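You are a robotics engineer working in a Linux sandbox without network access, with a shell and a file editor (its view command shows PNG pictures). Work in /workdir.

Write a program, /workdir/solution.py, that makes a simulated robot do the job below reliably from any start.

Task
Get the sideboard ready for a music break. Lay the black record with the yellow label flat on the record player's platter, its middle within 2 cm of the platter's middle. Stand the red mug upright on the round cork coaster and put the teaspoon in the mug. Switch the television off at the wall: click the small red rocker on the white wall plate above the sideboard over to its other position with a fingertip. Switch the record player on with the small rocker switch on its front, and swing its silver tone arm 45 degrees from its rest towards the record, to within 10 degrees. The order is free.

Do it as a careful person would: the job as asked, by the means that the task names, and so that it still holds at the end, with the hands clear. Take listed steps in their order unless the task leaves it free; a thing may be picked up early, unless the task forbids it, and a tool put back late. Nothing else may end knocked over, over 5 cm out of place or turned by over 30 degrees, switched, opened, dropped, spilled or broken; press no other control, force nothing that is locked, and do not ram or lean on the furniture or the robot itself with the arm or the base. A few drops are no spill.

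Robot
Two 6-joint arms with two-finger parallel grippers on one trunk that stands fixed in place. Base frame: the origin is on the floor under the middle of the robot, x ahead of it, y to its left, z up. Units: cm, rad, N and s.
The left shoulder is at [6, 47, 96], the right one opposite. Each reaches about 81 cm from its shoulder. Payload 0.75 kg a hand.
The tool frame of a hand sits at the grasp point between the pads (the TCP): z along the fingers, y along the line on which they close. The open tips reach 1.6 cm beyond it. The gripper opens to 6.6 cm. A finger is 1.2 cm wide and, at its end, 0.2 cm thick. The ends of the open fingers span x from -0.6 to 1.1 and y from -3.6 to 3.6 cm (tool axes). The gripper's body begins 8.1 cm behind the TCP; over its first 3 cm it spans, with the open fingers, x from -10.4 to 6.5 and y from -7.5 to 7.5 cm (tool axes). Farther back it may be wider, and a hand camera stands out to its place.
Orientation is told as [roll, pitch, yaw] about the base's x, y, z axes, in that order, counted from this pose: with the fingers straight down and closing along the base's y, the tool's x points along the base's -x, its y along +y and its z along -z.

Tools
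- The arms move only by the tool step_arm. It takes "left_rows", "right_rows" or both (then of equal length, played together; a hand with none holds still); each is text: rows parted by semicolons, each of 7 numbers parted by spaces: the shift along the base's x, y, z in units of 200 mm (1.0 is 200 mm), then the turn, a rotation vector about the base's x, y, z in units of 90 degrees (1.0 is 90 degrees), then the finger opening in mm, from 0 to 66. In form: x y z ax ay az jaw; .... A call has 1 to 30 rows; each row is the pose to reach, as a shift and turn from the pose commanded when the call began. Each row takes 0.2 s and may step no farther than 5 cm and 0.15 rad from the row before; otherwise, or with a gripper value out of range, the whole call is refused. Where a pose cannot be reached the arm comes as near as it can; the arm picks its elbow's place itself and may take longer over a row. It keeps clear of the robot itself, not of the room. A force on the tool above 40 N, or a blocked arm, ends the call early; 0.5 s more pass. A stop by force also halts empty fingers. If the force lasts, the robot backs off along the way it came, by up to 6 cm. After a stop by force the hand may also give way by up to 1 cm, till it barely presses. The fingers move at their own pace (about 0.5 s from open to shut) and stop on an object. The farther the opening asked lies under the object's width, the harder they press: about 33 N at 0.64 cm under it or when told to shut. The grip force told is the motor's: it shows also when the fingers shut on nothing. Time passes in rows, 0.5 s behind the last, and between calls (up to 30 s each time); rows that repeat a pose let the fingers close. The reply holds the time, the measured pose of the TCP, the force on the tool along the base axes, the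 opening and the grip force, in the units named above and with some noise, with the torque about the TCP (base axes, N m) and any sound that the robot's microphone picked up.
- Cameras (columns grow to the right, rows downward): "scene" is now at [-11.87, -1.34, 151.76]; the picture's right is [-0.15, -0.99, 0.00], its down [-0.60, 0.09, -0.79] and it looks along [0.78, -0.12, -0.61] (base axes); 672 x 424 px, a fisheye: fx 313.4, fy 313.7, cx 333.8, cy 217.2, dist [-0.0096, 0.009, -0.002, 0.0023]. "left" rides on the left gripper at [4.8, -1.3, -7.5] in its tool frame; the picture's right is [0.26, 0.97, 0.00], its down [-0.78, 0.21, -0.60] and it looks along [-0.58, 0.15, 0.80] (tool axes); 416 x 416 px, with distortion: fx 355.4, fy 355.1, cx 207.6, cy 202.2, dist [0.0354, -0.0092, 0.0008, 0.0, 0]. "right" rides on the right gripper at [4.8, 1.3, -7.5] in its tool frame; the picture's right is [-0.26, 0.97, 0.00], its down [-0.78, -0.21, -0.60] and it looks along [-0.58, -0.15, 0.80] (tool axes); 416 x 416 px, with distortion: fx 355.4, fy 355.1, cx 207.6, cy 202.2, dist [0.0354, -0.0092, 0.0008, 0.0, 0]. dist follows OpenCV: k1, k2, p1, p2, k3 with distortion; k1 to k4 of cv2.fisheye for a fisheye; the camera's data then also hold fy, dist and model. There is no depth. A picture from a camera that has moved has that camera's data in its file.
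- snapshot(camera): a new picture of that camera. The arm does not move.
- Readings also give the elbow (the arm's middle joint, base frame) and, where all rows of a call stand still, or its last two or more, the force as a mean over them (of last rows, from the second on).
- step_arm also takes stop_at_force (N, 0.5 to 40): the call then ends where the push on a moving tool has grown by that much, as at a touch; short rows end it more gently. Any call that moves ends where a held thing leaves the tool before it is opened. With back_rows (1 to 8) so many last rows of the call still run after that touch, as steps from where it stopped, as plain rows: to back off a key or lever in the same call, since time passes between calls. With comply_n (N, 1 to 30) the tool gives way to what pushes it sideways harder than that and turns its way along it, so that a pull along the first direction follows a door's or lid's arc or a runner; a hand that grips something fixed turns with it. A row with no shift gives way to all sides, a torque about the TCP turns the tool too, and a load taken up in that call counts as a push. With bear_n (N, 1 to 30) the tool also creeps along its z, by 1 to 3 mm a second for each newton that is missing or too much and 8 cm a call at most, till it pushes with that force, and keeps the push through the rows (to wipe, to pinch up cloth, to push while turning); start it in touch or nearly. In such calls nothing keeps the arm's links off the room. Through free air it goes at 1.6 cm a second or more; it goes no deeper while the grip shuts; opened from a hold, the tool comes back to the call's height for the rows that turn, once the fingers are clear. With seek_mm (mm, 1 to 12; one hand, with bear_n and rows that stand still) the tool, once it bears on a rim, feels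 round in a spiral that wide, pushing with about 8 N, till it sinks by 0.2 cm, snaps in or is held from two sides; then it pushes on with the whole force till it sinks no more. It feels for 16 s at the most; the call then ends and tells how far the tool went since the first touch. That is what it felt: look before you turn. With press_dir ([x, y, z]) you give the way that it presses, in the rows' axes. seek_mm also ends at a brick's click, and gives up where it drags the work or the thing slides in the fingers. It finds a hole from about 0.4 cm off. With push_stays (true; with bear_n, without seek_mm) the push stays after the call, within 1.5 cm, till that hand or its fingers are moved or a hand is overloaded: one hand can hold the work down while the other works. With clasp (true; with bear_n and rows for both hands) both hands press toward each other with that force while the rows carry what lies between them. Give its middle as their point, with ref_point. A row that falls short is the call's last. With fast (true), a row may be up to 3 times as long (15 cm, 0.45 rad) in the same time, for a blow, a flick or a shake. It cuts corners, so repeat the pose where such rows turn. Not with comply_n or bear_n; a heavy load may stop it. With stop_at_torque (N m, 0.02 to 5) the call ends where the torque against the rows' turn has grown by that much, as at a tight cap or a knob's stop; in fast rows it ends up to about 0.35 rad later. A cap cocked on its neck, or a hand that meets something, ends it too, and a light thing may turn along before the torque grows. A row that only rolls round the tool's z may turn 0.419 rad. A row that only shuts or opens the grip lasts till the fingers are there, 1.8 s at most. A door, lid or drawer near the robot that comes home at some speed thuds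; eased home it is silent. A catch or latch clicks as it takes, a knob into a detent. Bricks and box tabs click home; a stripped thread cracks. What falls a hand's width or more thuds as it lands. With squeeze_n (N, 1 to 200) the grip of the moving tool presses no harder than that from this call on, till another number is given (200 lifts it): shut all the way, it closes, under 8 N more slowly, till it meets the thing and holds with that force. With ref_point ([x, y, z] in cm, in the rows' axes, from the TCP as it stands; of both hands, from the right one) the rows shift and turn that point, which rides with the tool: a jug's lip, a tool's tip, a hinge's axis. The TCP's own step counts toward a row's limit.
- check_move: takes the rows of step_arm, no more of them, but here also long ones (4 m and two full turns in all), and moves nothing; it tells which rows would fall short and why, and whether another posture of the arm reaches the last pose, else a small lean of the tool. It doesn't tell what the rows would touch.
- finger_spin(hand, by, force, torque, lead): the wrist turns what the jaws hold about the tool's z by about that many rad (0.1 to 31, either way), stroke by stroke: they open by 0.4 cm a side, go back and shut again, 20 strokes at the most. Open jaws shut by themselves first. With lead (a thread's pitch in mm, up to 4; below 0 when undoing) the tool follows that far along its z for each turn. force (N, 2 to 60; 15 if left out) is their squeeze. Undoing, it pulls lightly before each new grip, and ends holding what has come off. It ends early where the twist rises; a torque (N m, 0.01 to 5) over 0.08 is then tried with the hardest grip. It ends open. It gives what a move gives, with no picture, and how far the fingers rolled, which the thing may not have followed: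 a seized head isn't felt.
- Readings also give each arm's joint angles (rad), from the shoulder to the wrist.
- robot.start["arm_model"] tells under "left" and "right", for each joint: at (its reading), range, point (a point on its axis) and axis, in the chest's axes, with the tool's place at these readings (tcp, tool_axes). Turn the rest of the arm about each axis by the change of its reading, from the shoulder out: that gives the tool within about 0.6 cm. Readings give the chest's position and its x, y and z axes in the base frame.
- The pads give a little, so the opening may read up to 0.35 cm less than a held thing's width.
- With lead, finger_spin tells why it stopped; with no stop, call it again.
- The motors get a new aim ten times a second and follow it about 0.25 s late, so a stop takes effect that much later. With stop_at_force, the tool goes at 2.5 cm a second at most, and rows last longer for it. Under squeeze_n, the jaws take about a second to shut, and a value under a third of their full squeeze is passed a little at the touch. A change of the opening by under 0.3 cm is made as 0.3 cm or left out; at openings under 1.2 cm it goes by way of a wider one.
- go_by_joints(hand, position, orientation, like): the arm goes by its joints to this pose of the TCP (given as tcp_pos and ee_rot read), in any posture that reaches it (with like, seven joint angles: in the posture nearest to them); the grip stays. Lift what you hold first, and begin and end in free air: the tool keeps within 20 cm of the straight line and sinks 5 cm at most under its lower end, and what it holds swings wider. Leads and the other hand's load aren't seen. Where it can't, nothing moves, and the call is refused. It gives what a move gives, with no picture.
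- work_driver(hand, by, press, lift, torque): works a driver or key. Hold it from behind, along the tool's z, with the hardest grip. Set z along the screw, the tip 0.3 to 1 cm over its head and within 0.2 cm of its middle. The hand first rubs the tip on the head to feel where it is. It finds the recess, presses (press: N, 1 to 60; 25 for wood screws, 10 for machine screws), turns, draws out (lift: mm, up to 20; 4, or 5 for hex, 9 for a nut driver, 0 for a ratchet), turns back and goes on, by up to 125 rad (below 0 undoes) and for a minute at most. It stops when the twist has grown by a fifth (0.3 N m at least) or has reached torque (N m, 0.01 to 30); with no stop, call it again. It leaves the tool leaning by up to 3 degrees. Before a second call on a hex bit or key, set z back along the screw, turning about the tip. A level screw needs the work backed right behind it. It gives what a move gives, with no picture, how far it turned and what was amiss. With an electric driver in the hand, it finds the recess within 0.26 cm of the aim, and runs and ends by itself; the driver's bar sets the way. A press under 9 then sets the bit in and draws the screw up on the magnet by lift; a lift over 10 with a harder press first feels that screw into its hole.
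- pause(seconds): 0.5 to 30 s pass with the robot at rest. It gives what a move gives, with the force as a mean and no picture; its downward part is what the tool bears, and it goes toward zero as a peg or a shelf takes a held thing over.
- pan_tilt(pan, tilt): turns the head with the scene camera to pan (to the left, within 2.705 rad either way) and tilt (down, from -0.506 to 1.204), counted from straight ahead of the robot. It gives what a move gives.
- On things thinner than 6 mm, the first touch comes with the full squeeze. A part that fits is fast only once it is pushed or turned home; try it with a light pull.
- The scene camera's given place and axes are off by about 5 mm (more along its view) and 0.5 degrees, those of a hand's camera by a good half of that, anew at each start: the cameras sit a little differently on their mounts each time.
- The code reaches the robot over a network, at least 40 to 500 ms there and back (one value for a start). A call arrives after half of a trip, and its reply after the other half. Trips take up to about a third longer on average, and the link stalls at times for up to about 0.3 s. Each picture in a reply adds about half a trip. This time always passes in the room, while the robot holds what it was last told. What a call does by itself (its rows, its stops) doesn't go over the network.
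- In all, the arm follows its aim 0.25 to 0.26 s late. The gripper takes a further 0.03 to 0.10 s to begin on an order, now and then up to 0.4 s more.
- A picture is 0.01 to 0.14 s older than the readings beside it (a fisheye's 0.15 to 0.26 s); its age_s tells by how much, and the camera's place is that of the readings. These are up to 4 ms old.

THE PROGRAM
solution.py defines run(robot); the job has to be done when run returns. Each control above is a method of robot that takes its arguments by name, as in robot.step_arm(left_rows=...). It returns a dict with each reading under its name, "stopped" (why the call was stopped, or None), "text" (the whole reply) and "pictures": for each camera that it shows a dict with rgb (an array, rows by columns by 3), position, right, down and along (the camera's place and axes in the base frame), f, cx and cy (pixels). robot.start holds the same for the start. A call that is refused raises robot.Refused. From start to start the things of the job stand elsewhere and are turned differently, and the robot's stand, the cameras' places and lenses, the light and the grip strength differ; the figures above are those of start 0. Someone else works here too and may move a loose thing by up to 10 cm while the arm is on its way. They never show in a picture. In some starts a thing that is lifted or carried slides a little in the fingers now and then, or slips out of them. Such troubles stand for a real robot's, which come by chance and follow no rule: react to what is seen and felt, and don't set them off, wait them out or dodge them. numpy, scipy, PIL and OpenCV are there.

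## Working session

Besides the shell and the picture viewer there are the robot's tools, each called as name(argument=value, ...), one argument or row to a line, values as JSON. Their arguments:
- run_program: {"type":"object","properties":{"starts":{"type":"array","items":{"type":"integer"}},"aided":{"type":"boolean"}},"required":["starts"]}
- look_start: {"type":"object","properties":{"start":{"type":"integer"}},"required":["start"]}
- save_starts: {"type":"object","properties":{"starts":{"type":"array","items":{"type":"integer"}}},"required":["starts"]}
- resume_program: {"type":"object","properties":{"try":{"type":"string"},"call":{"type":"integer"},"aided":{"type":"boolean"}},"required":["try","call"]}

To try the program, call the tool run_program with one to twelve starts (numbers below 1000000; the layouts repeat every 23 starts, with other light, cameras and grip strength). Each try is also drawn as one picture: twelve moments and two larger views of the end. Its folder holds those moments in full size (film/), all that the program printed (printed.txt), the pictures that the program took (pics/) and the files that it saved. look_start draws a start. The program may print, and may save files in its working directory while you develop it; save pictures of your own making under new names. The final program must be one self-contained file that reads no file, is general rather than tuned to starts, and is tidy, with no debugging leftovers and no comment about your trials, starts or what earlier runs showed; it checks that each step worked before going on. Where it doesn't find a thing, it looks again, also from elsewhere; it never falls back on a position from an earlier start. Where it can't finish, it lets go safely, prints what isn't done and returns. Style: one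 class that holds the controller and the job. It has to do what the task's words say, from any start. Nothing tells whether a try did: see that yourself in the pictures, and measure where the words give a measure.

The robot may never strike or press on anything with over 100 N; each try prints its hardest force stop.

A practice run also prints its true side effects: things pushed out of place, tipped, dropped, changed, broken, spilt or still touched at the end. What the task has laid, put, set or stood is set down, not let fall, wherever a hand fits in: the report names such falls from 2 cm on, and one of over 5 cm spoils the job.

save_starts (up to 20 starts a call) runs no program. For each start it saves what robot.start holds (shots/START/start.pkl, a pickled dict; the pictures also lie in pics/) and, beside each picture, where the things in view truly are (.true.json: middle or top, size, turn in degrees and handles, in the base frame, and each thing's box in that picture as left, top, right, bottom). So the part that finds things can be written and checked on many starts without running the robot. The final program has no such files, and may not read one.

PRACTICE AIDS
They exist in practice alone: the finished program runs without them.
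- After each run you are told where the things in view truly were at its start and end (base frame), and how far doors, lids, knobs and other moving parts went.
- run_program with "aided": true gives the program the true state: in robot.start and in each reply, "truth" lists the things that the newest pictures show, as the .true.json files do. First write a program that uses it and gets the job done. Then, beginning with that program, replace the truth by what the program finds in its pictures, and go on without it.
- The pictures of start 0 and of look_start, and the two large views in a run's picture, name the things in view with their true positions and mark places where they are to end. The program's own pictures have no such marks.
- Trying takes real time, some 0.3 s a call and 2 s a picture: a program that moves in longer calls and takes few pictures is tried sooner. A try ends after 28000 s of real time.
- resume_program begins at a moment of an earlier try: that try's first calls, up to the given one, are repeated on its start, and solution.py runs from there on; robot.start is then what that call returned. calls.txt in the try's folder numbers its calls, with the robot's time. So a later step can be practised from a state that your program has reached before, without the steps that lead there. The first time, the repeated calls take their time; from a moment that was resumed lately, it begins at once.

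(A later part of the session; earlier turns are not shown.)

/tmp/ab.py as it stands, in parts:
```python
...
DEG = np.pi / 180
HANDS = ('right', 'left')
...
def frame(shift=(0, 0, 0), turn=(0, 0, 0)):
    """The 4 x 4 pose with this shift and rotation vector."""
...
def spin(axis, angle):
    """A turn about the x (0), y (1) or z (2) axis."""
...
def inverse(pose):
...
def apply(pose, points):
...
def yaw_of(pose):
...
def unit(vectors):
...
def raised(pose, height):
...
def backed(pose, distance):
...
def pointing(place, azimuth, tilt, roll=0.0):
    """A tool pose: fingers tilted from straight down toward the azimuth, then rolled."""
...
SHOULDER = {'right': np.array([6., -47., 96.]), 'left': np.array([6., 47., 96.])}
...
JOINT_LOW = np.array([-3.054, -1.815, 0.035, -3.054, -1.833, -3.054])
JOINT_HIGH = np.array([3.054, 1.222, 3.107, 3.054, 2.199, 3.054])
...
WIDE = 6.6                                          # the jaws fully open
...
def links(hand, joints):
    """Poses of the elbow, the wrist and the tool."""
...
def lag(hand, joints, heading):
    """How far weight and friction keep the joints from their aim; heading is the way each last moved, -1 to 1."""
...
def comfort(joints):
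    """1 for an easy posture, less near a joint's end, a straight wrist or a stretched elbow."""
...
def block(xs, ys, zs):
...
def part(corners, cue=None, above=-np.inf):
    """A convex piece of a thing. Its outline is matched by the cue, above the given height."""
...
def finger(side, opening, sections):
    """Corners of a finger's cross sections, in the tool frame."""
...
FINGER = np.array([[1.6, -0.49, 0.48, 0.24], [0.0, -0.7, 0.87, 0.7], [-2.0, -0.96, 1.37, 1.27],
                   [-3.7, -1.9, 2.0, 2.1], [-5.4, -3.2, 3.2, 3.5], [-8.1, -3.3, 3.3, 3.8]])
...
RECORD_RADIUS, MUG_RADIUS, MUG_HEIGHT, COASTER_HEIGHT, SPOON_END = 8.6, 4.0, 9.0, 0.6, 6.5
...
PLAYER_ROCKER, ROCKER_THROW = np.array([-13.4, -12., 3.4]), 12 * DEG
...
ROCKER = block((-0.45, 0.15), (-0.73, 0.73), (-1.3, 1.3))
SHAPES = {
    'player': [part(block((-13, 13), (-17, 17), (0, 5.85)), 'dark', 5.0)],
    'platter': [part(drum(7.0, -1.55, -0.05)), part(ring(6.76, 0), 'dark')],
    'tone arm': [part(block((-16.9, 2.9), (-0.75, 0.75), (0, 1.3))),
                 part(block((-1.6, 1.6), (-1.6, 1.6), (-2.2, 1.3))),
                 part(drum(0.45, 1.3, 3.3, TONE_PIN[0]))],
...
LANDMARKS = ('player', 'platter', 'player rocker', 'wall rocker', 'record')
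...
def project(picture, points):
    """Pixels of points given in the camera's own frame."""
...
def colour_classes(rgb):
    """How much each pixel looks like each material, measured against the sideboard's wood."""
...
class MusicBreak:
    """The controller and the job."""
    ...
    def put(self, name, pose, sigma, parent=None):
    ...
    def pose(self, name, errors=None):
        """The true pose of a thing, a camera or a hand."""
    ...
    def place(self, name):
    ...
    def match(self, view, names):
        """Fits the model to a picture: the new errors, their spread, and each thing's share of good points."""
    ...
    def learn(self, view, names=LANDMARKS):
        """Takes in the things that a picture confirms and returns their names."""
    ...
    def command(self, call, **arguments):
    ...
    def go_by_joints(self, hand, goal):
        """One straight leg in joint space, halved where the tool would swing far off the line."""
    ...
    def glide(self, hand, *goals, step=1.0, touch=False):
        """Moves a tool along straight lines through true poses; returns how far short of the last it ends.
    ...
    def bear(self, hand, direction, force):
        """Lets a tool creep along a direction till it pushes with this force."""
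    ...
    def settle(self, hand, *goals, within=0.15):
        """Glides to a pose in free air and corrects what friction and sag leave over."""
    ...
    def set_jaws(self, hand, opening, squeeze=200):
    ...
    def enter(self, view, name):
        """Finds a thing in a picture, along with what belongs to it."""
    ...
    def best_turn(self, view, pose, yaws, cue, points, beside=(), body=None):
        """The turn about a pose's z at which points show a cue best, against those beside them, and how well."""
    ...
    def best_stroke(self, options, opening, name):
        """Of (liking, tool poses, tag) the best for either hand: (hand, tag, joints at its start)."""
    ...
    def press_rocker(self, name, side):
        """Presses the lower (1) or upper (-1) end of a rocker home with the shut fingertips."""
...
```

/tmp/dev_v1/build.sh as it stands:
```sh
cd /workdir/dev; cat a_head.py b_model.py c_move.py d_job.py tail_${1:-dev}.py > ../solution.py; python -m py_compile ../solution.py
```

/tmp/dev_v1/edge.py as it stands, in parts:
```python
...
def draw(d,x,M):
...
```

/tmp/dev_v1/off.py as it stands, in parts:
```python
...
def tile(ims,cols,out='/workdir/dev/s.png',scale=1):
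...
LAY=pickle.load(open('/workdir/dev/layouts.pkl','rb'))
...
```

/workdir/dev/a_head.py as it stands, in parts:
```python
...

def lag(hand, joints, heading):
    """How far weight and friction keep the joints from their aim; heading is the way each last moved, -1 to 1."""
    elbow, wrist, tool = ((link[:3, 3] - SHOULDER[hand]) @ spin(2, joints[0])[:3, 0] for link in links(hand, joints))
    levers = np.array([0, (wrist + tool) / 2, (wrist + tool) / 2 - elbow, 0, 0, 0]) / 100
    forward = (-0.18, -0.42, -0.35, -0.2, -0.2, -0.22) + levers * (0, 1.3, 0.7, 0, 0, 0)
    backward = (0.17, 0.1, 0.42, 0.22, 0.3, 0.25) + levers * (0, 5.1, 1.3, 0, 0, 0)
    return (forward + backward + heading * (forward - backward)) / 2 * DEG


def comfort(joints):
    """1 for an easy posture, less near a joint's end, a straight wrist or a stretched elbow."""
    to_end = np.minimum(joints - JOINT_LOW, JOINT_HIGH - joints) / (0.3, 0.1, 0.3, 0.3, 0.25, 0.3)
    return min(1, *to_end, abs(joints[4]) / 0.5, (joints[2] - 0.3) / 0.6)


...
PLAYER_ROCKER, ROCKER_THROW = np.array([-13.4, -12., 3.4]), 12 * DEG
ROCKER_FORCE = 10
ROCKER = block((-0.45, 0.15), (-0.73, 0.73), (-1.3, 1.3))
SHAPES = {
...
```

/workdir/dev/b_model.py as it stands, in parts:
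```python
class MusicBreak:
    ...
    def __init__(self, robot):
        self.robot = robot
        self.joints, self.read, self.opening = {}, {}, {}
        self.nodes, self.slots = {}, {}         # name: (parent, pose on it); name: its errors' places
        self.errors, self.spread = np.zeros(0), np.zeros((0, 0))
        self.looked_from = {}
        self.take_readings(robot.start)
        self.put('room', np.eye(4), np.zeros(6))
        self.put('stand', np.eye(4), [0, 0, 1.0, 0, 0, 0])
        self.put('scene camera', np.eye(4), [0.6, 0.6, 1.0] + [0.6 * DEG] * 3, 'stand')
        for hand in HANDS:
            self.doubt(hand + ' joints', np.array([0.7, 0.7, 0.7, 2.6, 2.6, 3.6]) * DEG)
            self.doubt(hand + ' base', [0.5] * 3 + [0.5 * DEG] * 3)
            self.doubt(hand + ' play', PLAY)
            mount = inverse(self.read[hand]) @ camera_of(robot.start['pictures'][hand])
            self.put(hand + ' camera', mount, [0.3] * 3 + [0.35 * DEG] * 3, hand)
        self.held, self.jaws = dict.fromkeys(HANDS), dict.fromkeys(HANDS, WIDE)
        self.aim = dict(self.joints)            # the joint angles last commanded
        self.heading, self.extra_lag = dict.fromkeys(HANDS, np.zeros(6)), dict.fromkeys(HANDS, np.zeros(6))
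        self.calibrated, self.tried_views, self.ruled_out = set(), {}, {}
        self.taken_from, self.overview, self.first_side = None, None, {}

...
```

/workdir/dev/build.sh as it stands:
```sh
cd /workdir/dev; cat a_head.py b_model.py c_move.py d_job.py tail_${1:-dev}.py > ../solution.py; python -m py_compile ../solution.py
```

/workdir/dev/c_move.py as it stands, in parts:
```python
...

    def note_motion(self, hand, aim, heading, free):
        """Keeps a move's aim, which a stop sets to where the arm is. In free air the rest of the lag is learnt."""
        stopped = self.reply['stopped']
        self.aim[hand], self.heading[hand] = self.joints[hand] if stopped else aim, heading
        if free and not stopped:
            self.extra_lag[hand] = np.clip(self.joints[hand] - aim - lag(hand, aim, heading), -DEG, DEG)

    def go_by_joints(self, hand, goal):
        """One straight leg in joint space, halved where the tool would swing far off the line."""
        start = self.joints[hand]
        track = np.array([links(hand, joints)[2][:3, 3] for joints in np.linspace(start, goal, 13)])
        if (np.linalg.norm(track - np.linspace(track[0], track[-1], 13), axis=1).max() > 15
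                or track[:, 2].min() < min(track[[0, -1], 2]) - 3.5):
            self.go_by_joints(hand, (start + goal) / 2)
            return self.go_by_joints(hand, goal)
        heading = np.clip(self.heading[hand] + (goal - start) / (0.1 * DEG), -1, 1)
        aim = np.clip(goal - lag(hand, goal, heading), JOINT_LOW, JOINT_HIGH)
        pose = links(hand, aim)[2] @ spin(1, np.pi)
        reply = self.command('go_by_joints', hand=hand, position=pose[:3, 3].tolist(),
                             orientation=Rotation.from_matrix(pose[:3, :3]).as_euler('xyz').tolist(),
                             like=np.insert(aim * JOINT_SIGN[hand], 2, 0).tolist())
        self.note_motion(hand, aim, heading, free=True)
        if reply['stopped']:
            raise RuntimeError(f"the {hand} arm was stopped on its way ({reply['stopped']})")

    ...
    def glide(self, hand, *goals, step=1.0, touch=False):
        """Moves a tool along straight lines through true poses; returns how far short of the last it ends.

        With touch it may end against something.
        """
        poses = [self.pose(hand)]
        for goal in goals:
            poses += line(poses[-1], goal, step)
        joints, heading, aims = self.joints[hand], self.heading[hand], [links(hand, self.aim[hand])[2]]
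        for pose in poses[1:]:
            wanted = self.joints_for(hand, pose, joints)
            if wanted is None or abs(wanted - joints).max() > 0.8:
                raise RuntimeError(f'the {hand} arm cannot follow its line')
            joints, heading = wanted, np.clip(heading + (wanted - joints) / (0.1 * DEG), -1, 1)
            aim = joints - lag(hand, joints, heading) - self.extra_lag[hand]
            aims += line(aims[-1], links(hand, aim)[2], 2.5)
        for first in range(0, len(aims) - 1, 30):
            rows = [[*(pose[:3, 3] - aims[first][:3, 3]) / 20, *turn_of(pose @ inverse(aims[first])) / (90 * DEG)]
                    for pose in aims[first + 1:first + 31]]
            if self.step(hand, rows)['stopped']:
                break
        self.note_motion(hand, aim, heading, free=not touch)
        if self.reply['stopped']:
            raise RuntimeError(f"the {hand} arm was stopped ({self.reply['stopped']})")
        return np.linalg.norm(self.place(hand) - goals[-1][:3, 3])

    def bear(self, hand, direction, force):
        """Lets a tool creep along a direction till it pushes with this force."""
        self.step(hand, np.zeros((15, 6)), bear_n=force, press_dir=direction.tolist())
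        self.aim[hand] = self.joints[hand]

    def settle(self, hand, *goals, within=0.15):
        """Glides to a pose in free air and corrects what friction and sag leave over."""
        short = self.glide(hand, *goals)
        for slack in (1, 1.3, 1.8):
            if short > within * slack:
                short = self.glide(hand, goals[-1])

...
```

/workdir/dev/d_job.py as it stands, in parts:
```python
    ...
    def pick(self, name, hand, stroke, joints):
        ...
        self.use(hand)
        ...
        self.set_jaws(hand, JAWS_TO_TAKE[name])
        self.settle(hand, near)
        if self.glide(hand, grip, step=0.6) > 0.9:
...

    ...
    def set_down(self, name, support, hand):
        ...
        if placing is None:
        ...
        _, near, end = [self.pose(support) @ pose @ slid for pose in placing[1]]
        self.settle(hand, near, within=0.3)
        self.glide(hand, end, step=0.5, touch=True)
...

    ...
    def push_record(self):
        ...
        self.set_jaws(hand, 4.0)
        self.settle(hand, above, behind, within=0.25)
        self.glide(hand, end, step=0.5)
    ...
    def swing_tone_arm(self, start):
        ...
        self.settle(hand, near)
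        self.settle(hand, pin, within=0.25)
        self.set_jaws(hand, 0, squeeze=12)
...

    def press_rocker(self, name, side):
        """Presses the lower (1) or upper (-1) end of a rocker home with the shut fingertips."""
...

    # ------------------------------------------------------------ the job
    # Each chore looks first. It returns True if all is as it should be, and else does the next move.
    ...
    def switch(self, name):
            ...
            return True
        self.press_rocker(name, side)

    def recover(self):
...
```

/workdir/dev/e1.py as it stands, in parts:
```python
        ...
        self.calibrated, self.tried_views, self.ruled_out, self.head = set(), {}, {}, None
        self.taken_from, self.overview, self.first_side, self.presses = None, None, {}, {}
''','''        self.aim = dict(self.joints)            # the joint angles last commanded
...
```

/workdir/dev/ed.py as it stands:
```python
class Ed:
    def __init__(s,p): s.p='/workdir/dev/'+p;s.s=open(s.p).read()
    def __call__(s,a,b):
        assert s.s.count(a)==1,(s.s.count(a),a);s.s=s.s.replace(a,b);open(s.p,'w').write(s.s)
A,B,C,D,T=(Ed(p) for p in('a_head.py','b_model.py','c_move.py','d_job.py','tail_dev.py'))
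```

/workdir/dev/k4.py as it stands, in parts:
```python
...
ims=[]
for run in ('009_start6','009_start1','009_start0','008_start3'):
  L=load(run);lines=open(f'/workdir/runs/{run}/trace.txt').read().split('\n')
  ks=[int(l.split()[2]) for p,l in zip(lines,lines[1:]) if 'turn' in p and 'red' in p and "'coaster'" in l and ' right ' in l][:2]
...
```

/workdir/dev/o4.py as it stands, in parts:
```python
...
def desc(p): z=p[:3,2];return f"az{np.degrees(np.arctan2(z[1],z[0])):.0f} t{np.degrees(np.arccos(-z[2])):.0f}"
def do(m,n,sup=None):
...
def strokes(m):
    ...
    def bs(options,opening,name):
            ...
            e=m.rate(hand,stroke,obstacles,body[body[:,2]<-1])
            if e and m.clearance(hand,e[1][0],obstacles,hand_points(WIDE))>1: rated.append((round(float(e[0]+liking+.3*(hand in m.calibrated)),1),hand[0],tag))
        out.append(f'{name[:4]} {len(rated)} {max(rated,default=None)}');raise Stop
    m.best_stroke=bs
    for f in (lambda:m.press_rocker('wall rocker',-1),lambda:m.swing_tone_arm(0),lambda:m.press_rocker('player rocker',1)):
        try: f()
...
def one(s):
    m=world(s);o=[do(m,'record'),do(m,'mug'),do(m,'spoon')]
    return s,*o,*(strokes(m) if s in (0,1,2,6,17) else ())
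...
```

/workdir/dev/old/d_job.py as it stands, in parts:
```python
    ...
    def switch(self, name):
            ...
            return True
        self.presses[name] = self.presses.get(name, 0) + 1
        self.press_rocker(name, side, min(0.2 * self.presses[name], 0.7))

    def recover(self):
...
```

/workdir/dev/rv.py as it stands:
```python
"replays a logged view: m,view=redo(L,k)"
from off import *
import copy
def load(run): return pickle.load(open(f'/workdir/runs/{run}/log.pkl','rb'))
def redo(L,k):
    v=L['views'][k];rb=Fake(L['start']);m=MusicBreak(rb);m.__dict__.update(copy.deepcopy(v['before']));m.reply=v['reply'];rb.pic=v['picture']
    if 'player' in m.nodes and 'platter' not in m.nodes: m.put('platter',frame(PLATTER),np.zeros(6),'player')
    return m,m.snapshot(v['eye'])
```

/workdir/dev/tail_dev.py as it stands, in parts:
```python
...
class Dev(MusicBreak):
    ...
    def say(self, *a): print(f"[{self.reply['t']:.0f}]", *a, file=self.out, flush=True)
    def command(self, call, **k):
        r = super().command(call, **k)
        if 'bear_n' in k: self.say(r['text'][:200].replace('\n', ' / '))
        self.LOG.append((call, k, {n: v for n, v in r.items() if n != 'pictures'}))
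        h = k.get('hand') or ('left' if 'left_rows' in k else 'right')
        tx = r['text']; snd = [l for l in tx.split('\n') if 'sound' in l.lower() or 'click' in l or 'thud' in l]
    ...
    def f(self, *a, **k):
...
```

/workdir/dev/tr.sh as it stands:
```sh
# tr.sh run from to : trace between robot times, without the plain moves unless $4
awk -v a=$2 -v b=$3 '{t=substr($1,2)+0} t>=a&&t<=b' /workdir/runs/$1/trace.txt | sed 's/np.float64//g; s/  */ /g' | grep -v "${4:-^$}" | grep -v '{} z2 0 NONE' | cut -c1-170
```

```bash
cd /workdir/dev; export OMP_NUM_THREADS=1 OPENBLAS_NUM_THREADS=1
cat > e4.py <<'E'
from ed import *
s=A.s;a=s.index('def lag(');b=s.index('def comfort(')
A(s[a:b],'''def lags(hand, joints):
    """How far weight and friction keep the joints from their aim: after moving forward, and backward."""
    elbow, wrist, tool = ((link[:3, 3] - SHOULDER[hand]) @ spin(2, joints[0])[:3, 0] for link in links(hand, joints))
    levers = np.array([0, (wrist + tool) / 2, (wrist + tool) / 2 - elbow, 0, 0, 0]) / 100
    return np.array([(-0.18, -0.42, -0.35, -0.2, -0.2, -0.22) + levers * (0, 1.3, 0.7, 0, 0, 0),
                     (0.17, 0.1, 0.42, 0.22, 0.3, 0.25) + levers * (0, 5.1, 1.3, 0, 0, 0)]) * DEG


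''')
B('''        self.heading, self.extra_lag = dict.fromkeys(HANDS, np.zeros(6)), dict.fromkeys(HANDS, np.zeros(6))
''','''        self.heading = dict.fromkeys(HANDS, np.zeros(6))        # the way each joint last moved, -1 to 1
        self.extra_lags = dict.fromkeys(HANDS, np.zeros((2, 6)))
''')
s=C.s;a=s.index('    def note_motion(');b=s.index('    def go_by_joints(')
C(s[a:b],'''    def aim_for(self, hand, joints, heading):
        """The command that brings the joints to these angles when they come this way."""
        forward, backward = lags(hand, joints) + self.extra_lags[hand]
        return joints - (forward + backward + heading * (forward - backward)) / 2

    def note_motion(self, hand, aim, heading, free):
        """Keeps a move's aim, which a stop sets to where the arm is. In free air the rest of the lag is learnt."""
        if self.reply['stopped']:
            aim, heading = self.aim_for(hand, self.joints[hand], 0), np.zeros(6)
        elif free:
            left_over = self.aim_for(hand, self.joints[hand], heading) - aim
            shares = np.array([1 + heading, 1 - heading]) / 2
            self.extra_lags[hand] = np.clip(self.extra_lags[hand] + shares * left_over, -DEG, DEG)
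        self.aim[hand], self.heading[hand] = aim, heading

''')
C('''        aim = np.clip(goal - lag(hand, goal, heading), JOINT_LOW, JOINT_HIGH)''','''        self.extra_lags[hand] = np.zeros((2, 6))
        aim = np.clip(self.aim_for(hand, goal, heading), JOINT_LOW, JOINT_HIGH)''')
C("aim = joints - lag(hand, joints, heading) - self.extra_lag[hand]","aim = self.aim_for(hand, joints, heading)")
C('''        self.aim[hand] = self.joints[hand]

''','''        self.note_motion(hand, self.aim_for(hand, self.joints[hand], self.heading[hand]), self.heading[hand], free=False)

''')
C('''    def settle(self, hand, *goals, within=0.15):
        """Glides to a pose in free air and corrects what friction and sag leave over."""
        short = self.glide(hand, *goals)
        for slack in (1, 1.3, 1.8):
''','''    def settle(self, hand, *goals, within=0.25):
        """Glides to a pose in free air and corrects what friction and sag leave over."""
        short = self.glide(hand, *goals)
        for slack in (1, 1.5):
''')
D("self.settle(hand, above, behind, within=0.25)","self.settle(hand, above, behind)")
D("self.settle(hand, pin, within=0.25)","self.settle(hand, pin)")
D("self.settle(hand, near, within=0.3)","self.settle(hand, near)")
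s=D.s;a=s.index('    def press_rocker(');b=s.index('    # ------------------------------------------------------------ the job')
D(s[a:b],'''    def press_rocker(self, name, side, force):
        """Presses the lower (1) or upper (-1) end of a rocker home with the shut fingertips."""
        def stroke(tool):
            seat = frame(self.place(name)) @ spin(2, yaw_of(self.pose(name)))
            tips = apply(tool, np.vstack([finger(jaw, 0, FINGER[:1]) for jaw in (1, -1)]))
            leading = np.average(tips, 0, np.exp(8 * tips[:, 0]))
            end = apply(spin(1, side * ROCKER_THROW), (ROCKER[:, 0].min(), 0, -side * 0.8 * ROCKER[:, 2].max()))
            near, close, touching = (seat @ frame(end - leading - (short, 0, 0)) @ tool for short in (1.8, 0.6, 0))
            return [raised(backed(near, 2), 2), near, close, touching]

        def rake(tool):
            """The angle by which the fingers' upper side leans away from the rocker."""
            tips, roots = (apply(tool, np.vstack([finger(jaw, 0, FINGER[k:k + 1]) for jaw in (1, -1)])) for k in (0, 2))
            return np.arctan2(tips[:, 0] - roots[:, 0], roots[:, 2] - tips[:, 2]).min()

        tools = [pointing((0, 0, 0), *np.array(way) * DEG)
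                 for way in itertools.product(range(-45, 46, 15), range(35, 76, 5), (0, 90, 180, -90))]
        options = [(4 * min(rake(tool), 30 * DEG) + tool[0, 2], stroke(tool), tool) for tool in tools]
        hand, tool = self.best_stroke(options, 0, name)
        away, near, close, touching = stroke(tool)
        self.set_jaws(hand, 0)
        self.settle(hand, near)
        try:
            self.glide(hand, close, step=0.4)
            self.glide(hand, touching, step=0.3, touch=True)
            self.bear(hand, unit(touching[:3, 3] - near[:3, 3]), force)
        finally:
            self.glide(hand, near)
            self.glide(hand, away)
            self.set_jaws(hand, WIDE)

''')
A("ROCKER_FORCE = 10\n","")
D("        self.press_rocker(name, side)\n","""        self.presses[name] = self.presses.get(name, 0) + 1
        self.press_rocker(name, side, min(3 + 3 * self.presses[name], 12))
""")
B("self.taken_from, self.overview, self.first_side = None, None, {}","self.taken_from, self.overview, self.first_side, self.presses = None, None, {}, {}")
T("""        r = super().command(call, **k)
        if 'bear_n' in k: self.say(r['text'][:200].replace('\\n', ' / '))
""","""        try: r = super().command(call, **k)
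        except self.robot.Refused as e:
            self.say('REFUSED', e, np.round(k.get('like', 0), 2), 'from', self.joints[k.get('hand', 'right')]); raise
""")
E
python e4.py
python - <<'E'
s=open('o4.py').read()
s=s.replace("press_rocker('wall rocker',-1)","press_rocker('wall rocker',-1,6)").replace("press_rocker('player rocker',1)","press_rocker('player rocker',1,6)")
s=s.replace("hand[0],tag))","hand[0],tag if np.ndim(tag)==1 else desc(tag)+' x%.1f y%.1f like %.1f'%(tag[2,0],tag[2,1],liking)))").replace("{max(rated,default=None)}","{sorted(rated)[-2:]}")
s=s.replace("o=[do(m,'record'),do(m,'mug'),do(m,'spoon')]","o=[do(m,'record'),do(m,'mug'),do(m,'spoon')];o=o[:0] if len(sys.argv)==6 else o")
open('o4.py','w').write(s)
E
python o4.py 0 1 2 6 17 | tr '|' '\n' | grep -v tone
```

```text
0 
 wall 16 [(4.9, 'r', 'az0 t75 x1.0 y0.0 like 3.1'), (5.1, 'r', 'az-15 t75 x1.0 y0.0 like 3.0')] 
 play 30 [(3.4, 'r', 'az-15 t35 x-0.6 y0.0 like 2.1'), (3.4, 'r', 'az15 t35 x-0.6 y0.0 like 2.1')]
1 
 wall 15 [(4.6, 'r', 'az30 t75 x1.0 y0.0 like 2.9'), (5.1, 'r', 'az-15 t75 x1.0 y0.0 like 3.0')] 
 play 127 [(4.8, 'r', 'az0 t35 x-0.6 y0.0 like 2.5'), (4.9, 'r', 'az0 t40 x-0.6 y0.0 like 2.7')]
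2 
 wall 3 [(4.3, 'r', 'az15 t75 x-1.0 y0.0 like 3.0'), (4.7, 'r', 'az15 t75 x1.0 y0.0 like 3.0')] 
 play 30 [(3.1, 'l', 'az15 t35 x-0.6 y0.0 like 2.1'), (3.1, 'l', 'az30 t35 x-0.6 y0.0 like 1.6')]
6 
 wall 13 [(4.3, 'r', 'az0 t65 x0.9 y0.0 like 3.0'), (4.4, 'r', 'az30 t75 x1.0 y0.0 like 2.9')] 
 play 130 [(4.7, 'r', 'az15 t40 x-0.6 y0.0 like 2.6'), (4.8, 'r', 'az0 t35 x-0.6 y0.0 like 2.5')]
17 
 wall 14 [(5.0, 'r', 'az0 t75 x1.0 y0.0 like 3.1'), (5.1, 'r', 'az-15 t75 x1.0 y0.0 like 3.0')] 
 play 43 [(3.4, 'r', 'az15 t35 x-0.6 y0.0 like 2.1'), (3.4, 'r', 'az30 t35 x-0.6 y0.0 like 1.6')]
```

```bash
cd /workdir/dev; sh build.sh
```

```text
(no output)
```

run_program(
  starts=[17,2],
)

```text
start 17: the program ran to its end; ended at 260 s after 157 calls; force stops 1, the hardest at 47 N; side effects: none; picture: runs/011_start17/film.png
truly, at the start (base frame, cm): sea songs record middle [60.0, -26.0, 78.1], turned 90.0 degrees; record player platter top [52.4, 21.0, 76.4], turned 90.0 degrees; red mug middle [39.8, -32.9, 73.5], turned -42.0 degrees; cork coaster middle [65.1, -12.8, 69.3], turned -151.0 degrees; teaspoon middle [46.5, -16.3, 69.3], turned -128.0 degrees; record player switch middle [38.9, 5.0, 72.4], turned to -12.0 degrees (shut -12.0, open 12.0); tone arm middle [50.9, 5.0, 77.7], turned to 0.0 degrees (shut 0.0, open 55.0); platter middle [52.4, 21.0, 75.8], turned to 0.0 degrees (shut 0.0, open 360.0); record player middle [52.4, 17.0, 72.9], turned -90.0 degrees
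truly, at the end (base frame, cm): sea songs record middle [52.4, 21.3, 76.5], turned 47.0 degrees; record player platter top [52.4, 21.0, 76.4], turned -21.0 degrees; red mug middle [64.3, -14.2, 74.1], turned -107.0 degrees; cork coaster middle [65.1, -12.8, 69.3], turned -151.0 degrees; teaspoon middle [66.9, -12.2, 76.3], turned 109.0 degrees; record player switch middle [38.9, 5.0, 72.4], turned to 12.0 degrees (shut -12.0, open 12.0); tone arm middle [53.9, 12.1, 77.7], turned to 45.1 degrees (shut 0.0, open 55.0); television button middle [70.9, -59.0, 110.5], slid to -0.0 (shut 0.0, open 0.2); tuning dial middle [47.4, -60.0, 73.5], turned to 0.0 degrees (shut 0.0, open 270.0); volume dial middle [47.4, -54.0, 73.5], turned to 0.0 degrees (shut 0.0, open 240.0); house blend capsule middle [40.0, -53.0, 70.3], turned 90.0 degrees; radio middle [54.4, -51.0, 85.5], turned -90.0 degrees
truly, parts that move: record player switch turns from -12 (shut) to 12 (open) degrees: -12 at the start, -12 to 12 on the way, 12 at the end; tone arm turns from 0 (shut) to 55 (open) degrees: 0 at the start, 0 to 45.1 on the way, 45.1 at the end; platter turns from 0 (shut) to 360 (open) degrees: 0 at the start, -2937.6 to 4.9 on the way, -2937.6 at the end; television button slides from 0 (shut) to 2 (open) mm: -0 at the start, -0 to -0 on the way, -0 at the end; tuning dial turns from 0 (shut) to 270 (open) degrees: 0 at the start, 0 to 0 on the way, 0 at the end; volume dial turns from 0 (shut) to 240 (open) degrees: 0 at the start, 0 to 0 on the way, 0 at the end; left games cupboard door turns from 0 (shut) to 95 (open) degrees: 0 at the start, 0 to 0 on the way, 0 at the end; record drawer slides from 0 (shut) to 300 (open) mm: 0 at the start, 0 to 0 on the way, 0 at the end
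Trying again: cannot make out how the player rocker stands

start 2: the program ran to its end; ended at 397 s after 251 calls; force stops 1, the hardest at 47 N; side effects: none; picture: runs/011_start2/film.png
truly, at the start (base frame, cm): sea songs record middle [60.0, -11.0, 78.1], turned 90.0 degrees; record player platter top [52.4, 36.0, 76.4], turned 90.0 degrees; red mug middle [38.6, -29.3, 73.5], turned -176.0 degrees; cork coaster middle [62.3, 8.1, 69.3], turned 82.0 degrees; teaspoon middle [44.4, -7.4, 69.3], turned 23.0 degrees; record player switch middle [38.9, 20.0, 72.4], turned to -12.0 degrees (shut -12.0, open 12.0); tone arm middle [50.9, 20.0, 77.7], turned to 0.0 degrees (shut 0.0, open 55.0); tuning dial middle [47.4, -45.0, 73.5], turned to 0.0 degrees (shut 0.0, open 270.0); platter middle [52.4, 36.0, 75.8], turned to 0.0 degrees (shut 0.0, open 360.0); record player middle [52.4, 32.0, 72.9], turned -90.0 degrees
truly, at the end (base frame, cm): sea songs record middle [52.0, 37.0, 76.5], turned 98.0 degrees; record player platter top [52.4, 36.0, 76.4], turned 70.0 degrees; red mug middle [63.6, 7.2, 74.1], turned -28.0 degrees; cork coaster middle [62.3, 8.1, 69.3], turned 81.0 degrees; record player switch middle [38.9, 20.0, 72.4], turned to 12.0 degrees (shut -12.0, open 12.0); tone arm middle [54.0, 27.2, 77.7], turned to 45.8 degrees (shut 0.0, open 55.0); tuning dial middle [47.4, -45.0, 73.5], turned to 0.0 degrees (shut 0.0, open 270.0)
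truly, parts that move: record player switch turns from -12 (shut) to 12 (open) degrees: -12 at the start, -12 to 12 on the way, 12 at the end; tone arm turns from 0 (shut) to 55 (open) degrees: 0 at the start, 0 to 45.8 on the way, 45.8 at the end; tuning dial turns from 0 (shut) to 270 (open) degrees: 0 at the start, 0 to 0 on the way, 0 at the end; platter turns from 0 (shut) to 360 (open) degrees: 0 at the start, -2425.4 to 0 on the way, -2425.4 at the end; volume dial turns from 0 (shut) to 240 (open) degrees: 0 at the start, 0 to 0 on the way, 0 at the end; left games cupboard door turns from 0 (shut) to 95 (open) degrees: 0 at the start, 0 to 0 on the way, 0 at the end; record drawer slides from 0 (shut) to 300 (open) mm: 0 at the start, 0 to 0 on the way, 0 at the end; right games cupboard door turns from 0 (shut) to 95 (open) degrees: 0 at the start, 0 to 0 on the way, 0 at the end
Trying again: there is no way to set the mug down
Trying again: there is no way to set the mug down
```

```bash
cd /workdir/dev; export OMP_NUM_THREADS=1 OPENBLAS_NUM_THREADS=1; grep -h REFUSED ../runs/011_start*/trace.txt | cut -c1-330 | head; python k5.py 011_start17 011_start2 | cut -c1-140; grep -h "<< rocker_lean\|>> press" ../runs/011_start*/trace.txt | awk '{printf "%s %s %s; ", $1, substr($3,1,5), ($4+0!=0? int($4*57.3):$4)}'; echo; sh tr.sh 011_start2 55 320 'match\|glide\|step\|go_b\|view\|holds' | head -90
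```

```text
start17 r dt 1.9 moved [ 0.69 -0.02  0.12] F0 [-22.0, -12.6, 1.6] F [-18.4, -6.3, 4.1] [-24.52, -12.45, 1.96] ["right joints allow a turn ab
start17 l dt 3.7 moved [ 0.85 -0.32 -0.41] F0 [-4.3, 8.5, 6.1] F [-13.5, 10.8, 5.6] [-11.99, 13.12, 6.9] None
start2 r dt 1.4 moved [0.3  0.47 0.05] F0 [-18.7, -14.6, 7.1] F [4.4, 5.2, -1.2] [-20.76, -15.55, 6.62] stopped in row 4 (right hand): the f
start2 l dt 3.6 moved [ 1.18 -0.19 -0.41] F0 [-6.5, 7.9, 8.9] F [-13.4, 7.1, 6.1] [-11.67, 7.95, 7.22] None
[176] rocke -12; [176] press wall; [200] rocke 11; [230] rocke 13; [230] press player; [256] rocke -7; [316] rocke -12; [316] press wall; [334] rocke 11; [367] rocke 13; [367] press player; [391] rocke -8; 
[68] >> lay_record
[68] >> inspect record
[72] find 14 record True score 0.96 [52.52 36.91 77.04] 0
[72] << lay_record True
[72] >> stand_mug
[72] >> inspect coaster
[74] find 15 coaster True score 0.81 [63.14 8.21 69. ] 0
[74] >> inspect mug
[80] find 16 mug True score 0.45 [ 41.03 -29.17 69. ] 0
[80] turn 16 red 185.0 0.18
[80] >> set_aside mug
[83] >> pick mug right
[99] >> set_down mug free spot right
[99] !! RuntimeError('there is no way to set the mug down')
[108] >> stand_mug
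[108] >> inspect coaster
[114] find 21 coaster True score 0.74 [63. 8.28 69. ] 0
[114] >> inspect mug
[114] >> search mug
[116] 49 pan_ r [ 30.37 -57.23 111.86] jaw 6.59 F [6.4, -1.2, 5.7] 
[118] find 22 mug True score 0.97 [ 41. -30. 69.] 0
[118] turn 22 red 205.0 0.06
[120] find 23 mug True score 0.63 [ 40.55 -29.59 69. ] 0
[120] turn 23 red 175.0 0.17
[120] >> set_aside mug
[124] >> pick mug right
[137] >> set_down mug free spot right
[137] !! RuntimeError('there is no way to set the mug down')
[147] >> stand_mug
[147] >> inspect coaster
[152] find 29 coaster True score 0.83 [63.6 8.27 69. ] 0
[152] >> inspect mug
[152] >> search mug
[154] 67 pan_ r [ 30.35 -57.08 111.96] jaw 6.59 F [7.0, -1.6, 6.2] 
[157] find 30 mug True score 0.94 [ 40. -30.5 69. ] 0
[157] turn 30 red 50.0 0.07
[159] find 31 mug True score 0.47 [ 39.58 -30.18 69. ] 0
[159] turn 31 red 165.0 0.14
[159] >> set_aside mug
[163] >> pick mug right
[176] >> set_down mug free spot right
[192] >> stand_mug
[192] >> inspect coaster
[198] find 37 coaster True score 0.72 [63.23 8.22 69. ] 0
[198] >> inspect mug
[200] find 38 mug True score 0.30 [41.41 8.31 69. ] 0
[200] turn 38 red 0.0 0.34
[200] >> pick mug left
[213] >> set_down mug coaster left
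[224] >> stand_mug
[224] >> inspect mug
[227] find 43 mug True score 0.20 [63.43 7.87 69.6 ] 0
[227] turn 43 red 330.0 0.16
[227] find 43 coaster False score 0.17
[227] << stand_mug True
[227] >> put_spoon_in
[227] >> inspect mug
[229] find 44 mug True score 0.24 [63.6 7.83 69.6 ] 0
[229] turn 44 red 330.0 0.16
[229] turn 44 metal 0.0 0.28
[229] >> inspect spoon
[235] find 45 spoon True score 0.77 [45.68 -7.23 69. ] 114
[235] >> set_aside spoon
[239] >> pick spoon right
[252] >> set_down spoon free spot right
[265] >> put_spoon_in
[265] >> inspect mug
[271] find 51 mug True score 0.24 [63.5 7.74 69.6 ] 0
[271] turn 51 red 330.0 0.19
[271] turn 51 metal 357.0 0.37
[271] >> inspect spoon
[274] find 52 spoon True score 0.99 [41.63 0.55 69. ] 0
[274] >> pick spoon left
[287] >> set_down spoon mug left
[302] >> put_spoon_in
[302] >> inspect mug
[305] find 57 mug True score 0.26 [63.66 7.79 69.6 ] 0
[305] turn 57 red 330.0 0.17
[305] turn 57 metal 330.0 0.49
[305] << put_spoon_in True
[305] >> rocker_lean wall rocker
[316] << rocker_lean -0.21235330147680506
[316] >> press_rocker wall rocker -1.0
```

View /workdir/runs/011_start2/film.png

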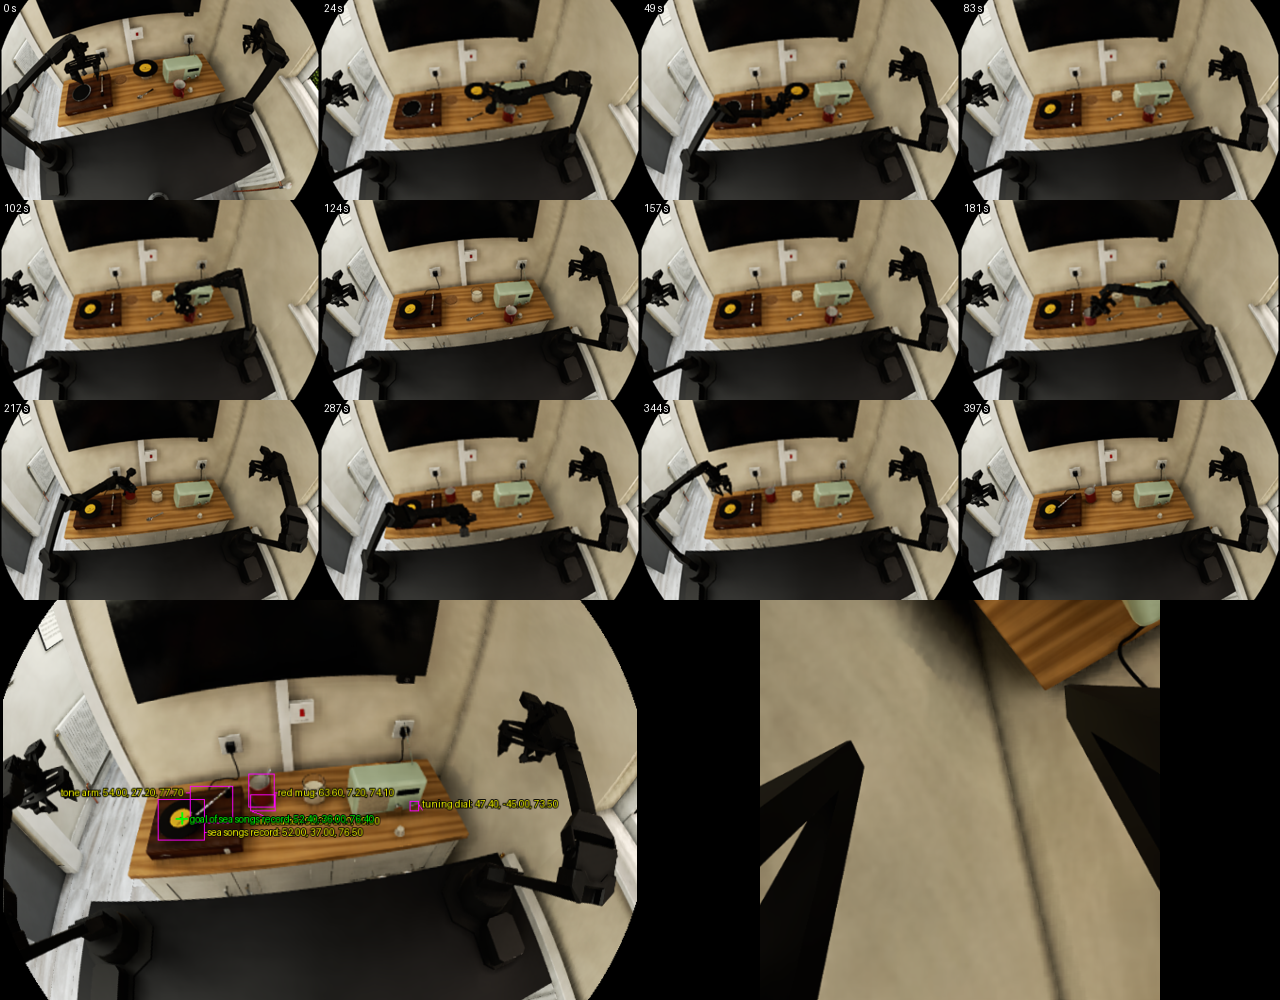

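```bash
cd /workdir/dev; export OMP_NUM_THREADS=1 OPENBLAS_NUM_THREADS=1
cat > k6.py <<'E'
from rv import *
import glob
ims=[];out=[]
for run in ['009_start0','009_start1','009_start6','010_start0','010_start1','010_start17','011_start17','011_start2']:
  L=load(run);lines=open(f'/workdir/runs/{run}/trace.txt').read().split('\n')
  ks=[(int(l.split()[2]),l.split()[-1],'True' in n) for l,n in zip(lines,lines[1:]) if ' turn ' in l and 'metal' in l]
  for k,c,t in ks[:1]*(run in('011_start2','010_start17'))+[x for x in ks if x[2]]+ks[1:2]*(run=='011_start2'):
    v=L['views'][k];f=[f for f in v['fits'] if 'mug' in f['ok']][-1];P=f['poses'];px=project(v['picture'],apply(inverse(P[v['eye']+' camera']),P['mug'][:3,3]+(0,0,9))).astype(int)
    im=np.pad(draw({'picture':v['picture']}),((110,110),(110,110),(0,0)))[px[1]:px[1]+220,px[0]:px[0]+220].copy();cv2.putText(im,f'{run[2:]} {k} {c}',(2,12),0,.4,(0,255,255));ims.append(im)
tile(ims,4,scale=1.2)
E
python k6.py
```

```text
(no output)
```

View /workdir/dev/s.png

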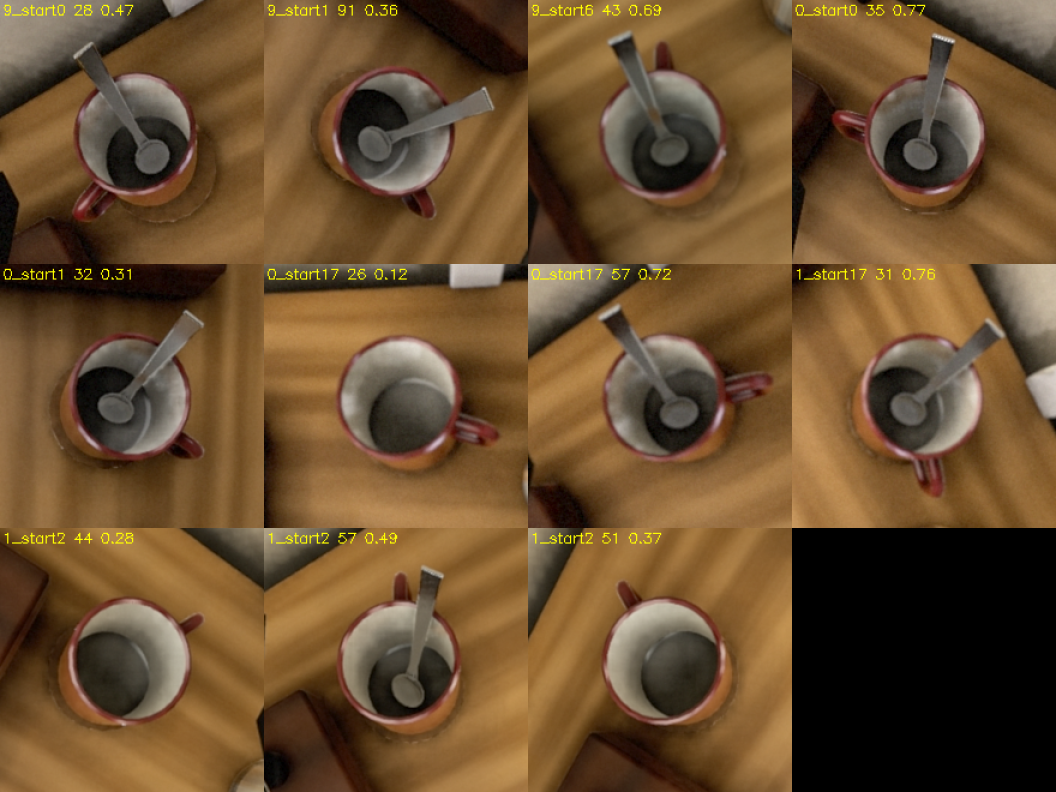

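```bash
cd /workdir/dev; export OMP_NUM_THREADS=1 OPENBLAS_NUM_THREADS=1
cat > k7.py <<'E'
from rv import *
for run in ['009_start0','009_start1','009_start6','010_start0','010_start1','010_start17','011_start17','011_start2']:
  L=load(run);lines=open(f'/workdir/runs/{run}/trace.txt').read().split('\n');o=''
  ks=[(int(l.split()[2]),l.split()[-1],'True' in n) for l,n in zip(lines,lines[1:]) if ' turn ' in l and 'metal' in l]
  for k,c,t in ks:
    m,v=redo(L,k);m.learn(v);m.enter(v,'mug');v['cues']['grey']=colour_classes(v['rgb'])['metal']
    handle=np.array([[r,0,MUG_HEIGHT+1.7*(r-3.55)] for r in np.linspace(3.7,4.6,7)])
    y,s=m.best_turn(v,m.pose('mug'),np.arange(0,360,3),'grey',handle,[handle+(0,side,0) for side in (-1.2,1.2)]);o+=' %s%.2f'%('*'*t,s)
  print(run,o)
ims=[]
for run,truth in [('010_start0',10.9),('010_start1',11.7),('010_start17',10.5),('011_start17',12),('011_start2',12)]:
  L=load(run);lines=open(f'/workdir/runs/{run}/trace.txt').read().split('\n');name='player rocker'
  i=max(i for i,l in enumerate(lines) if '<< rocker_lean' in l);k=int([l for l in lines[:i] if ' view ' in l][-1].split()[2])
  m,v=redo(L,k);m.learn(v,[n for n in LANDMARKS if n!=name]);parent,seat=m.nodes[name]
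  m.put(name,frame(seat[:3,3])@spin(1,-truth*DEG),[.1]*3+[0,.1*DEG,0],parent);m.match(v,[name]);im=draw(v,4);c=(v['fit'][0][v['fit'][4]==name].mean(0)*4).astype(int)
  ims.append(np.pad(im,((150,150),(150,150),(0,0)))[c[1]:c[1]+300,c[0]:c[0]+300])
tile(ims,3)
E
python k7.py
```

```text
009_start0  0.18 *0.46
009_start1  0.19 0.22 0.42 *0.45
009_start6  0.29 *0.37
010_start0  0.19 *0.48
010_start1  0.20 *0.47
010_start17  0.34 0.21 0.14 0.26 0.23 *0.42
011_start17  0.32 *0.42
011_start2  0.20 0.18 *0.48
```

View /workdir/dev/s.png

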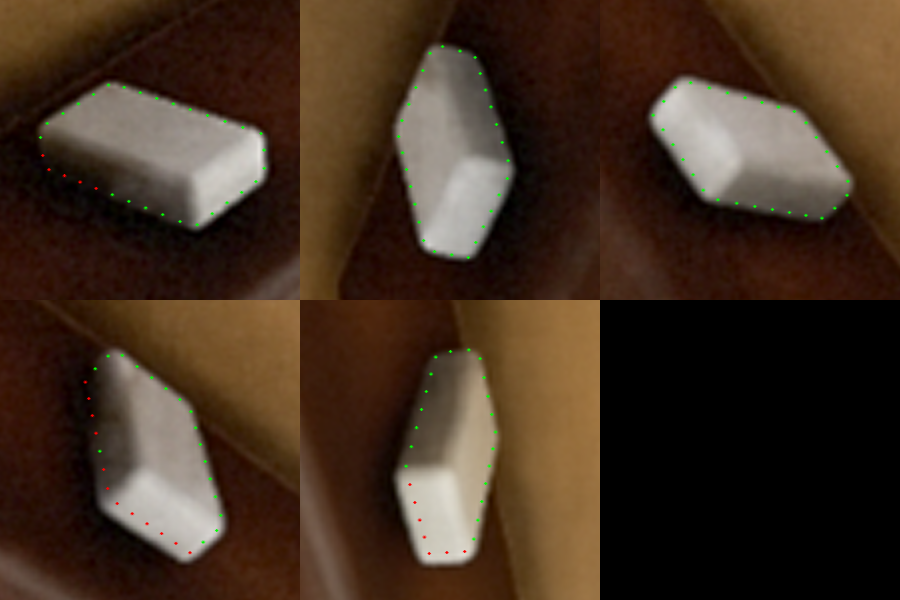

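```bash
cd /workdir/dev; export OMP_NUM_THREADS=1 OPENBLAS_NUM_THREADS=1
python - <<'E'
from off import *
for n in ('record player switch','television fused spur switch','record player'): print(n,LAY[0].get(n))
E
cat > k8.py <<'E'
from rv import *
V=[]
for run,truth in [('010_start0',10.9),('010_start1',11.7),('010_start17',10.5),('011_start17',12),('011_start2',12),('009_start6',5.6),('009_start0',None),('009_start2',None),('009_start1',None)]:
  L=load(run);lines=open(f'/workdir/runs/{run}/trace.txt').read().split('\n')
  for name in ('player rocker','wall rocker'):
    P=[i for i,l in enumerate(lines) if '>> press_rocker '+name in l];cur=None
    for i,l in enumerate(lines):
        if '>> rocker_' in l: cur=name in l;last=None
        elif cur and ' view ' in l: last=int(l.split()[2])
        elif cur and ('<< rocker_' in l or '!!' in l):
            cur=False
            if last is None: continue
            pl=name[0]=='p'
            t=(12 if pl else -12) if i<P[0] or (pl and run in('009_start0','009_start2')) else (-truth if pl else 12) if i>P[-1] and truth and (pl or run[:3]!='009') else None
            if t is None: continue
            m,v=redo(L,last);m.learn(v,[n for n in LANDMARKS if n!=name]);d=unit(m.place(name)-m.place(v['camera']))
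            if abs(np.arctan2(d[1],d[0]))<58*DEG: V.append((run,last,name,t,m,v))
pickle.dump([(r,k,n,t,{a:b for a,b in m.__dict__.items() if a!='robot'},v) for r,k,n,t,m,v in V],open('rockers.pkl','wb'));print(len(V))
E
python k8.py
```

```text
record player switch {'name': 'record player switch', 'centre': [38.9, 0.0, 72.4], 'handles': [[38.5, 0.0, 72.5]], 'moves': 'turns', 'axis': [0.0, -1.0, 0.0], 'pivot': [39.0, 0.0, 72.4], 'now': -12.0, 'shut_open': [-12.0, 12.0]}
television fused spur switch {'name': 'television fused spur switch', 'centre': [75.4, -29.3, 96.8], 'handles': [[75.0, -29.3, 96.7]], 'moves': 'turns', 'axis': [0.0, -1.0, 0.0], 'pivot': [75.5, -29.3, 96.8], 'now': 12.0, 'shut_open': [-12.0, 12.0]}
record player {'name': 'record player', 'centre': [52.4, 12.0, 72.9], 'size': [34.0, 26.0, 7.8], 'yaw': -90.0, 'tilt': 0, 'foot_top_z': [69.0, 76.8], 'box': [204, 253, 321, 338]}
46
```

```bash
cd /workdir/dev; export OMP_NUM_THREADS=1 OPENBLAS_NUM_THREADS=1
cat > k9.py <<'E'
from rv import *
from multiprocessing import Pool
V=pickle.load(open('rockers.pkl','rb'))
def measure(m,v,name):
    parent,seat=m.nodes[name]
    def fit(lean):
        m.put(name,frame(seat[:3,3])@spin(1,lean),[.1]*3+[0,6*DEG,0],parent);e,_,sh=m.match(v,[name]);c=e[m.slots[name]][4]
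        return sh.get(name,0)-abs(c),lean+c
    return max(fit(s*ROCKER_THROW) for s in (1,0,-1))
def one(dims):
    x0,x1,hy,hz=dims;R=block((x0,x1),(-hy,hy),(-hz,hz));SHAPES['player rocker']=[part(R,'white')];SHAPES['wall rocker']=[part(R,'red')];out={}
    for r,k,n,t,d,v in V:
        if r=='009_start2' and k%2: continue
        m=MusicBreak.__new__(MusicBreak);m.__dict__.update(copy.deepcopy(d));q,l=measure(m,v,n);out.setdefault((n[0],t>0),[]).append((l/DEG-t,q))
    return dims,' | '.join('%s%s %4.1f~%.1f q%.2f/%.2f'%(k[0],'-+'[k[1]],np.mean(np.array(x)[:,0]),np.std(np.array(x)[:,0]),np.mean(np.array(x)[:,1]),np.min(np.array(x)[:,1])) for k,x in sorted(out.items()))
for r in Pool(2).map(one,[(-.45,.15,.73,1.3),(-.45,.25,.73,1.3),(-.45,.35,.73,1.3),(-.45,.45,.73,1.3),(-.5,.3,.75,1.3),(-.5,.3,.7,1.3),(-.5,.3,.7,1.2),(-.4,.3,.75,1.35)]): print(*r)
E
time python k9.py
```

```text
(-0.45, 0.15, 0.73, 1.3) p-  2.5~2.0 q0.82/0.18 | p+  1.6~1.0 q0.87/0.74 | w- -0.2~0.3 q1.00/0.99 | w+ -0.2~0.2 q1.00/0.99
(-0.45, 0.25, 0.73, 1.3) p-  0.6~1.6 q0.83/0.15 | p+  0.2~0.6 q0.96/0.83 | w- -0.4~0.3 q0.99/0.98 | w+  0.2~0.4 q0.99/0.99
(-0.45, 0.35, 0.73, 1.3) p- -1.1~2.0 q0.83/0.09 | p+ -0.7~0.9 q0.95/0.82 | w- -1.3~0.9 q0.94/0.80 | w+  0.9~0.7 q0.93/0.84
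(-0.45, 0.45, 0.73, 1.3) p- -2.3~2.4 q0.76/0.08 | p+ -2.9~1.8 q0.86/0.71 | w- -0.9~4.6 q0.68/0.63 | w+ -1.1~5.3 q0.78/0.70
(-0.5, 0.3, 0.75, 1.3) p- -0.9~1.5 q0.84/0.10 | p+ -0.5~1.1 q0.94/0.82 | w- -2.2~1.0 q0.85/0.68 | w+ -0.2~3.5 q0.82/0.69
(-0.5, 0.3, 0.7, 1.3) p- -1.0~1.6 q0.84/0.13 | p+ -1.1~0.8 q0.94/0.83 | w- -0.7~0.4 q0.98/0.93 | w+  0.2~0.4 q0.99/0.96
(-0.5, 0.3, 0.7, 1.2) p-  0.9~1.7 q0.73/0.13 | p+  1.4~1.0 q0.84/0.67 | w- -0.5~0.8 q0.80/0.77 | w+  0.4~0.7 q0.78/0.73
(-0.4, 0.3, 0.75, 1.35) p- -0.1~1.8 q0.84/0.13 | p+ -0.8~0.6 q0.95/0.84 | w- -0.5~0.4 q0.99/0.96 | w+ -0.1~0.7 q0.99/0.98
real	1m15.450s
user	2m22.387s
sys	0m2.066s
```

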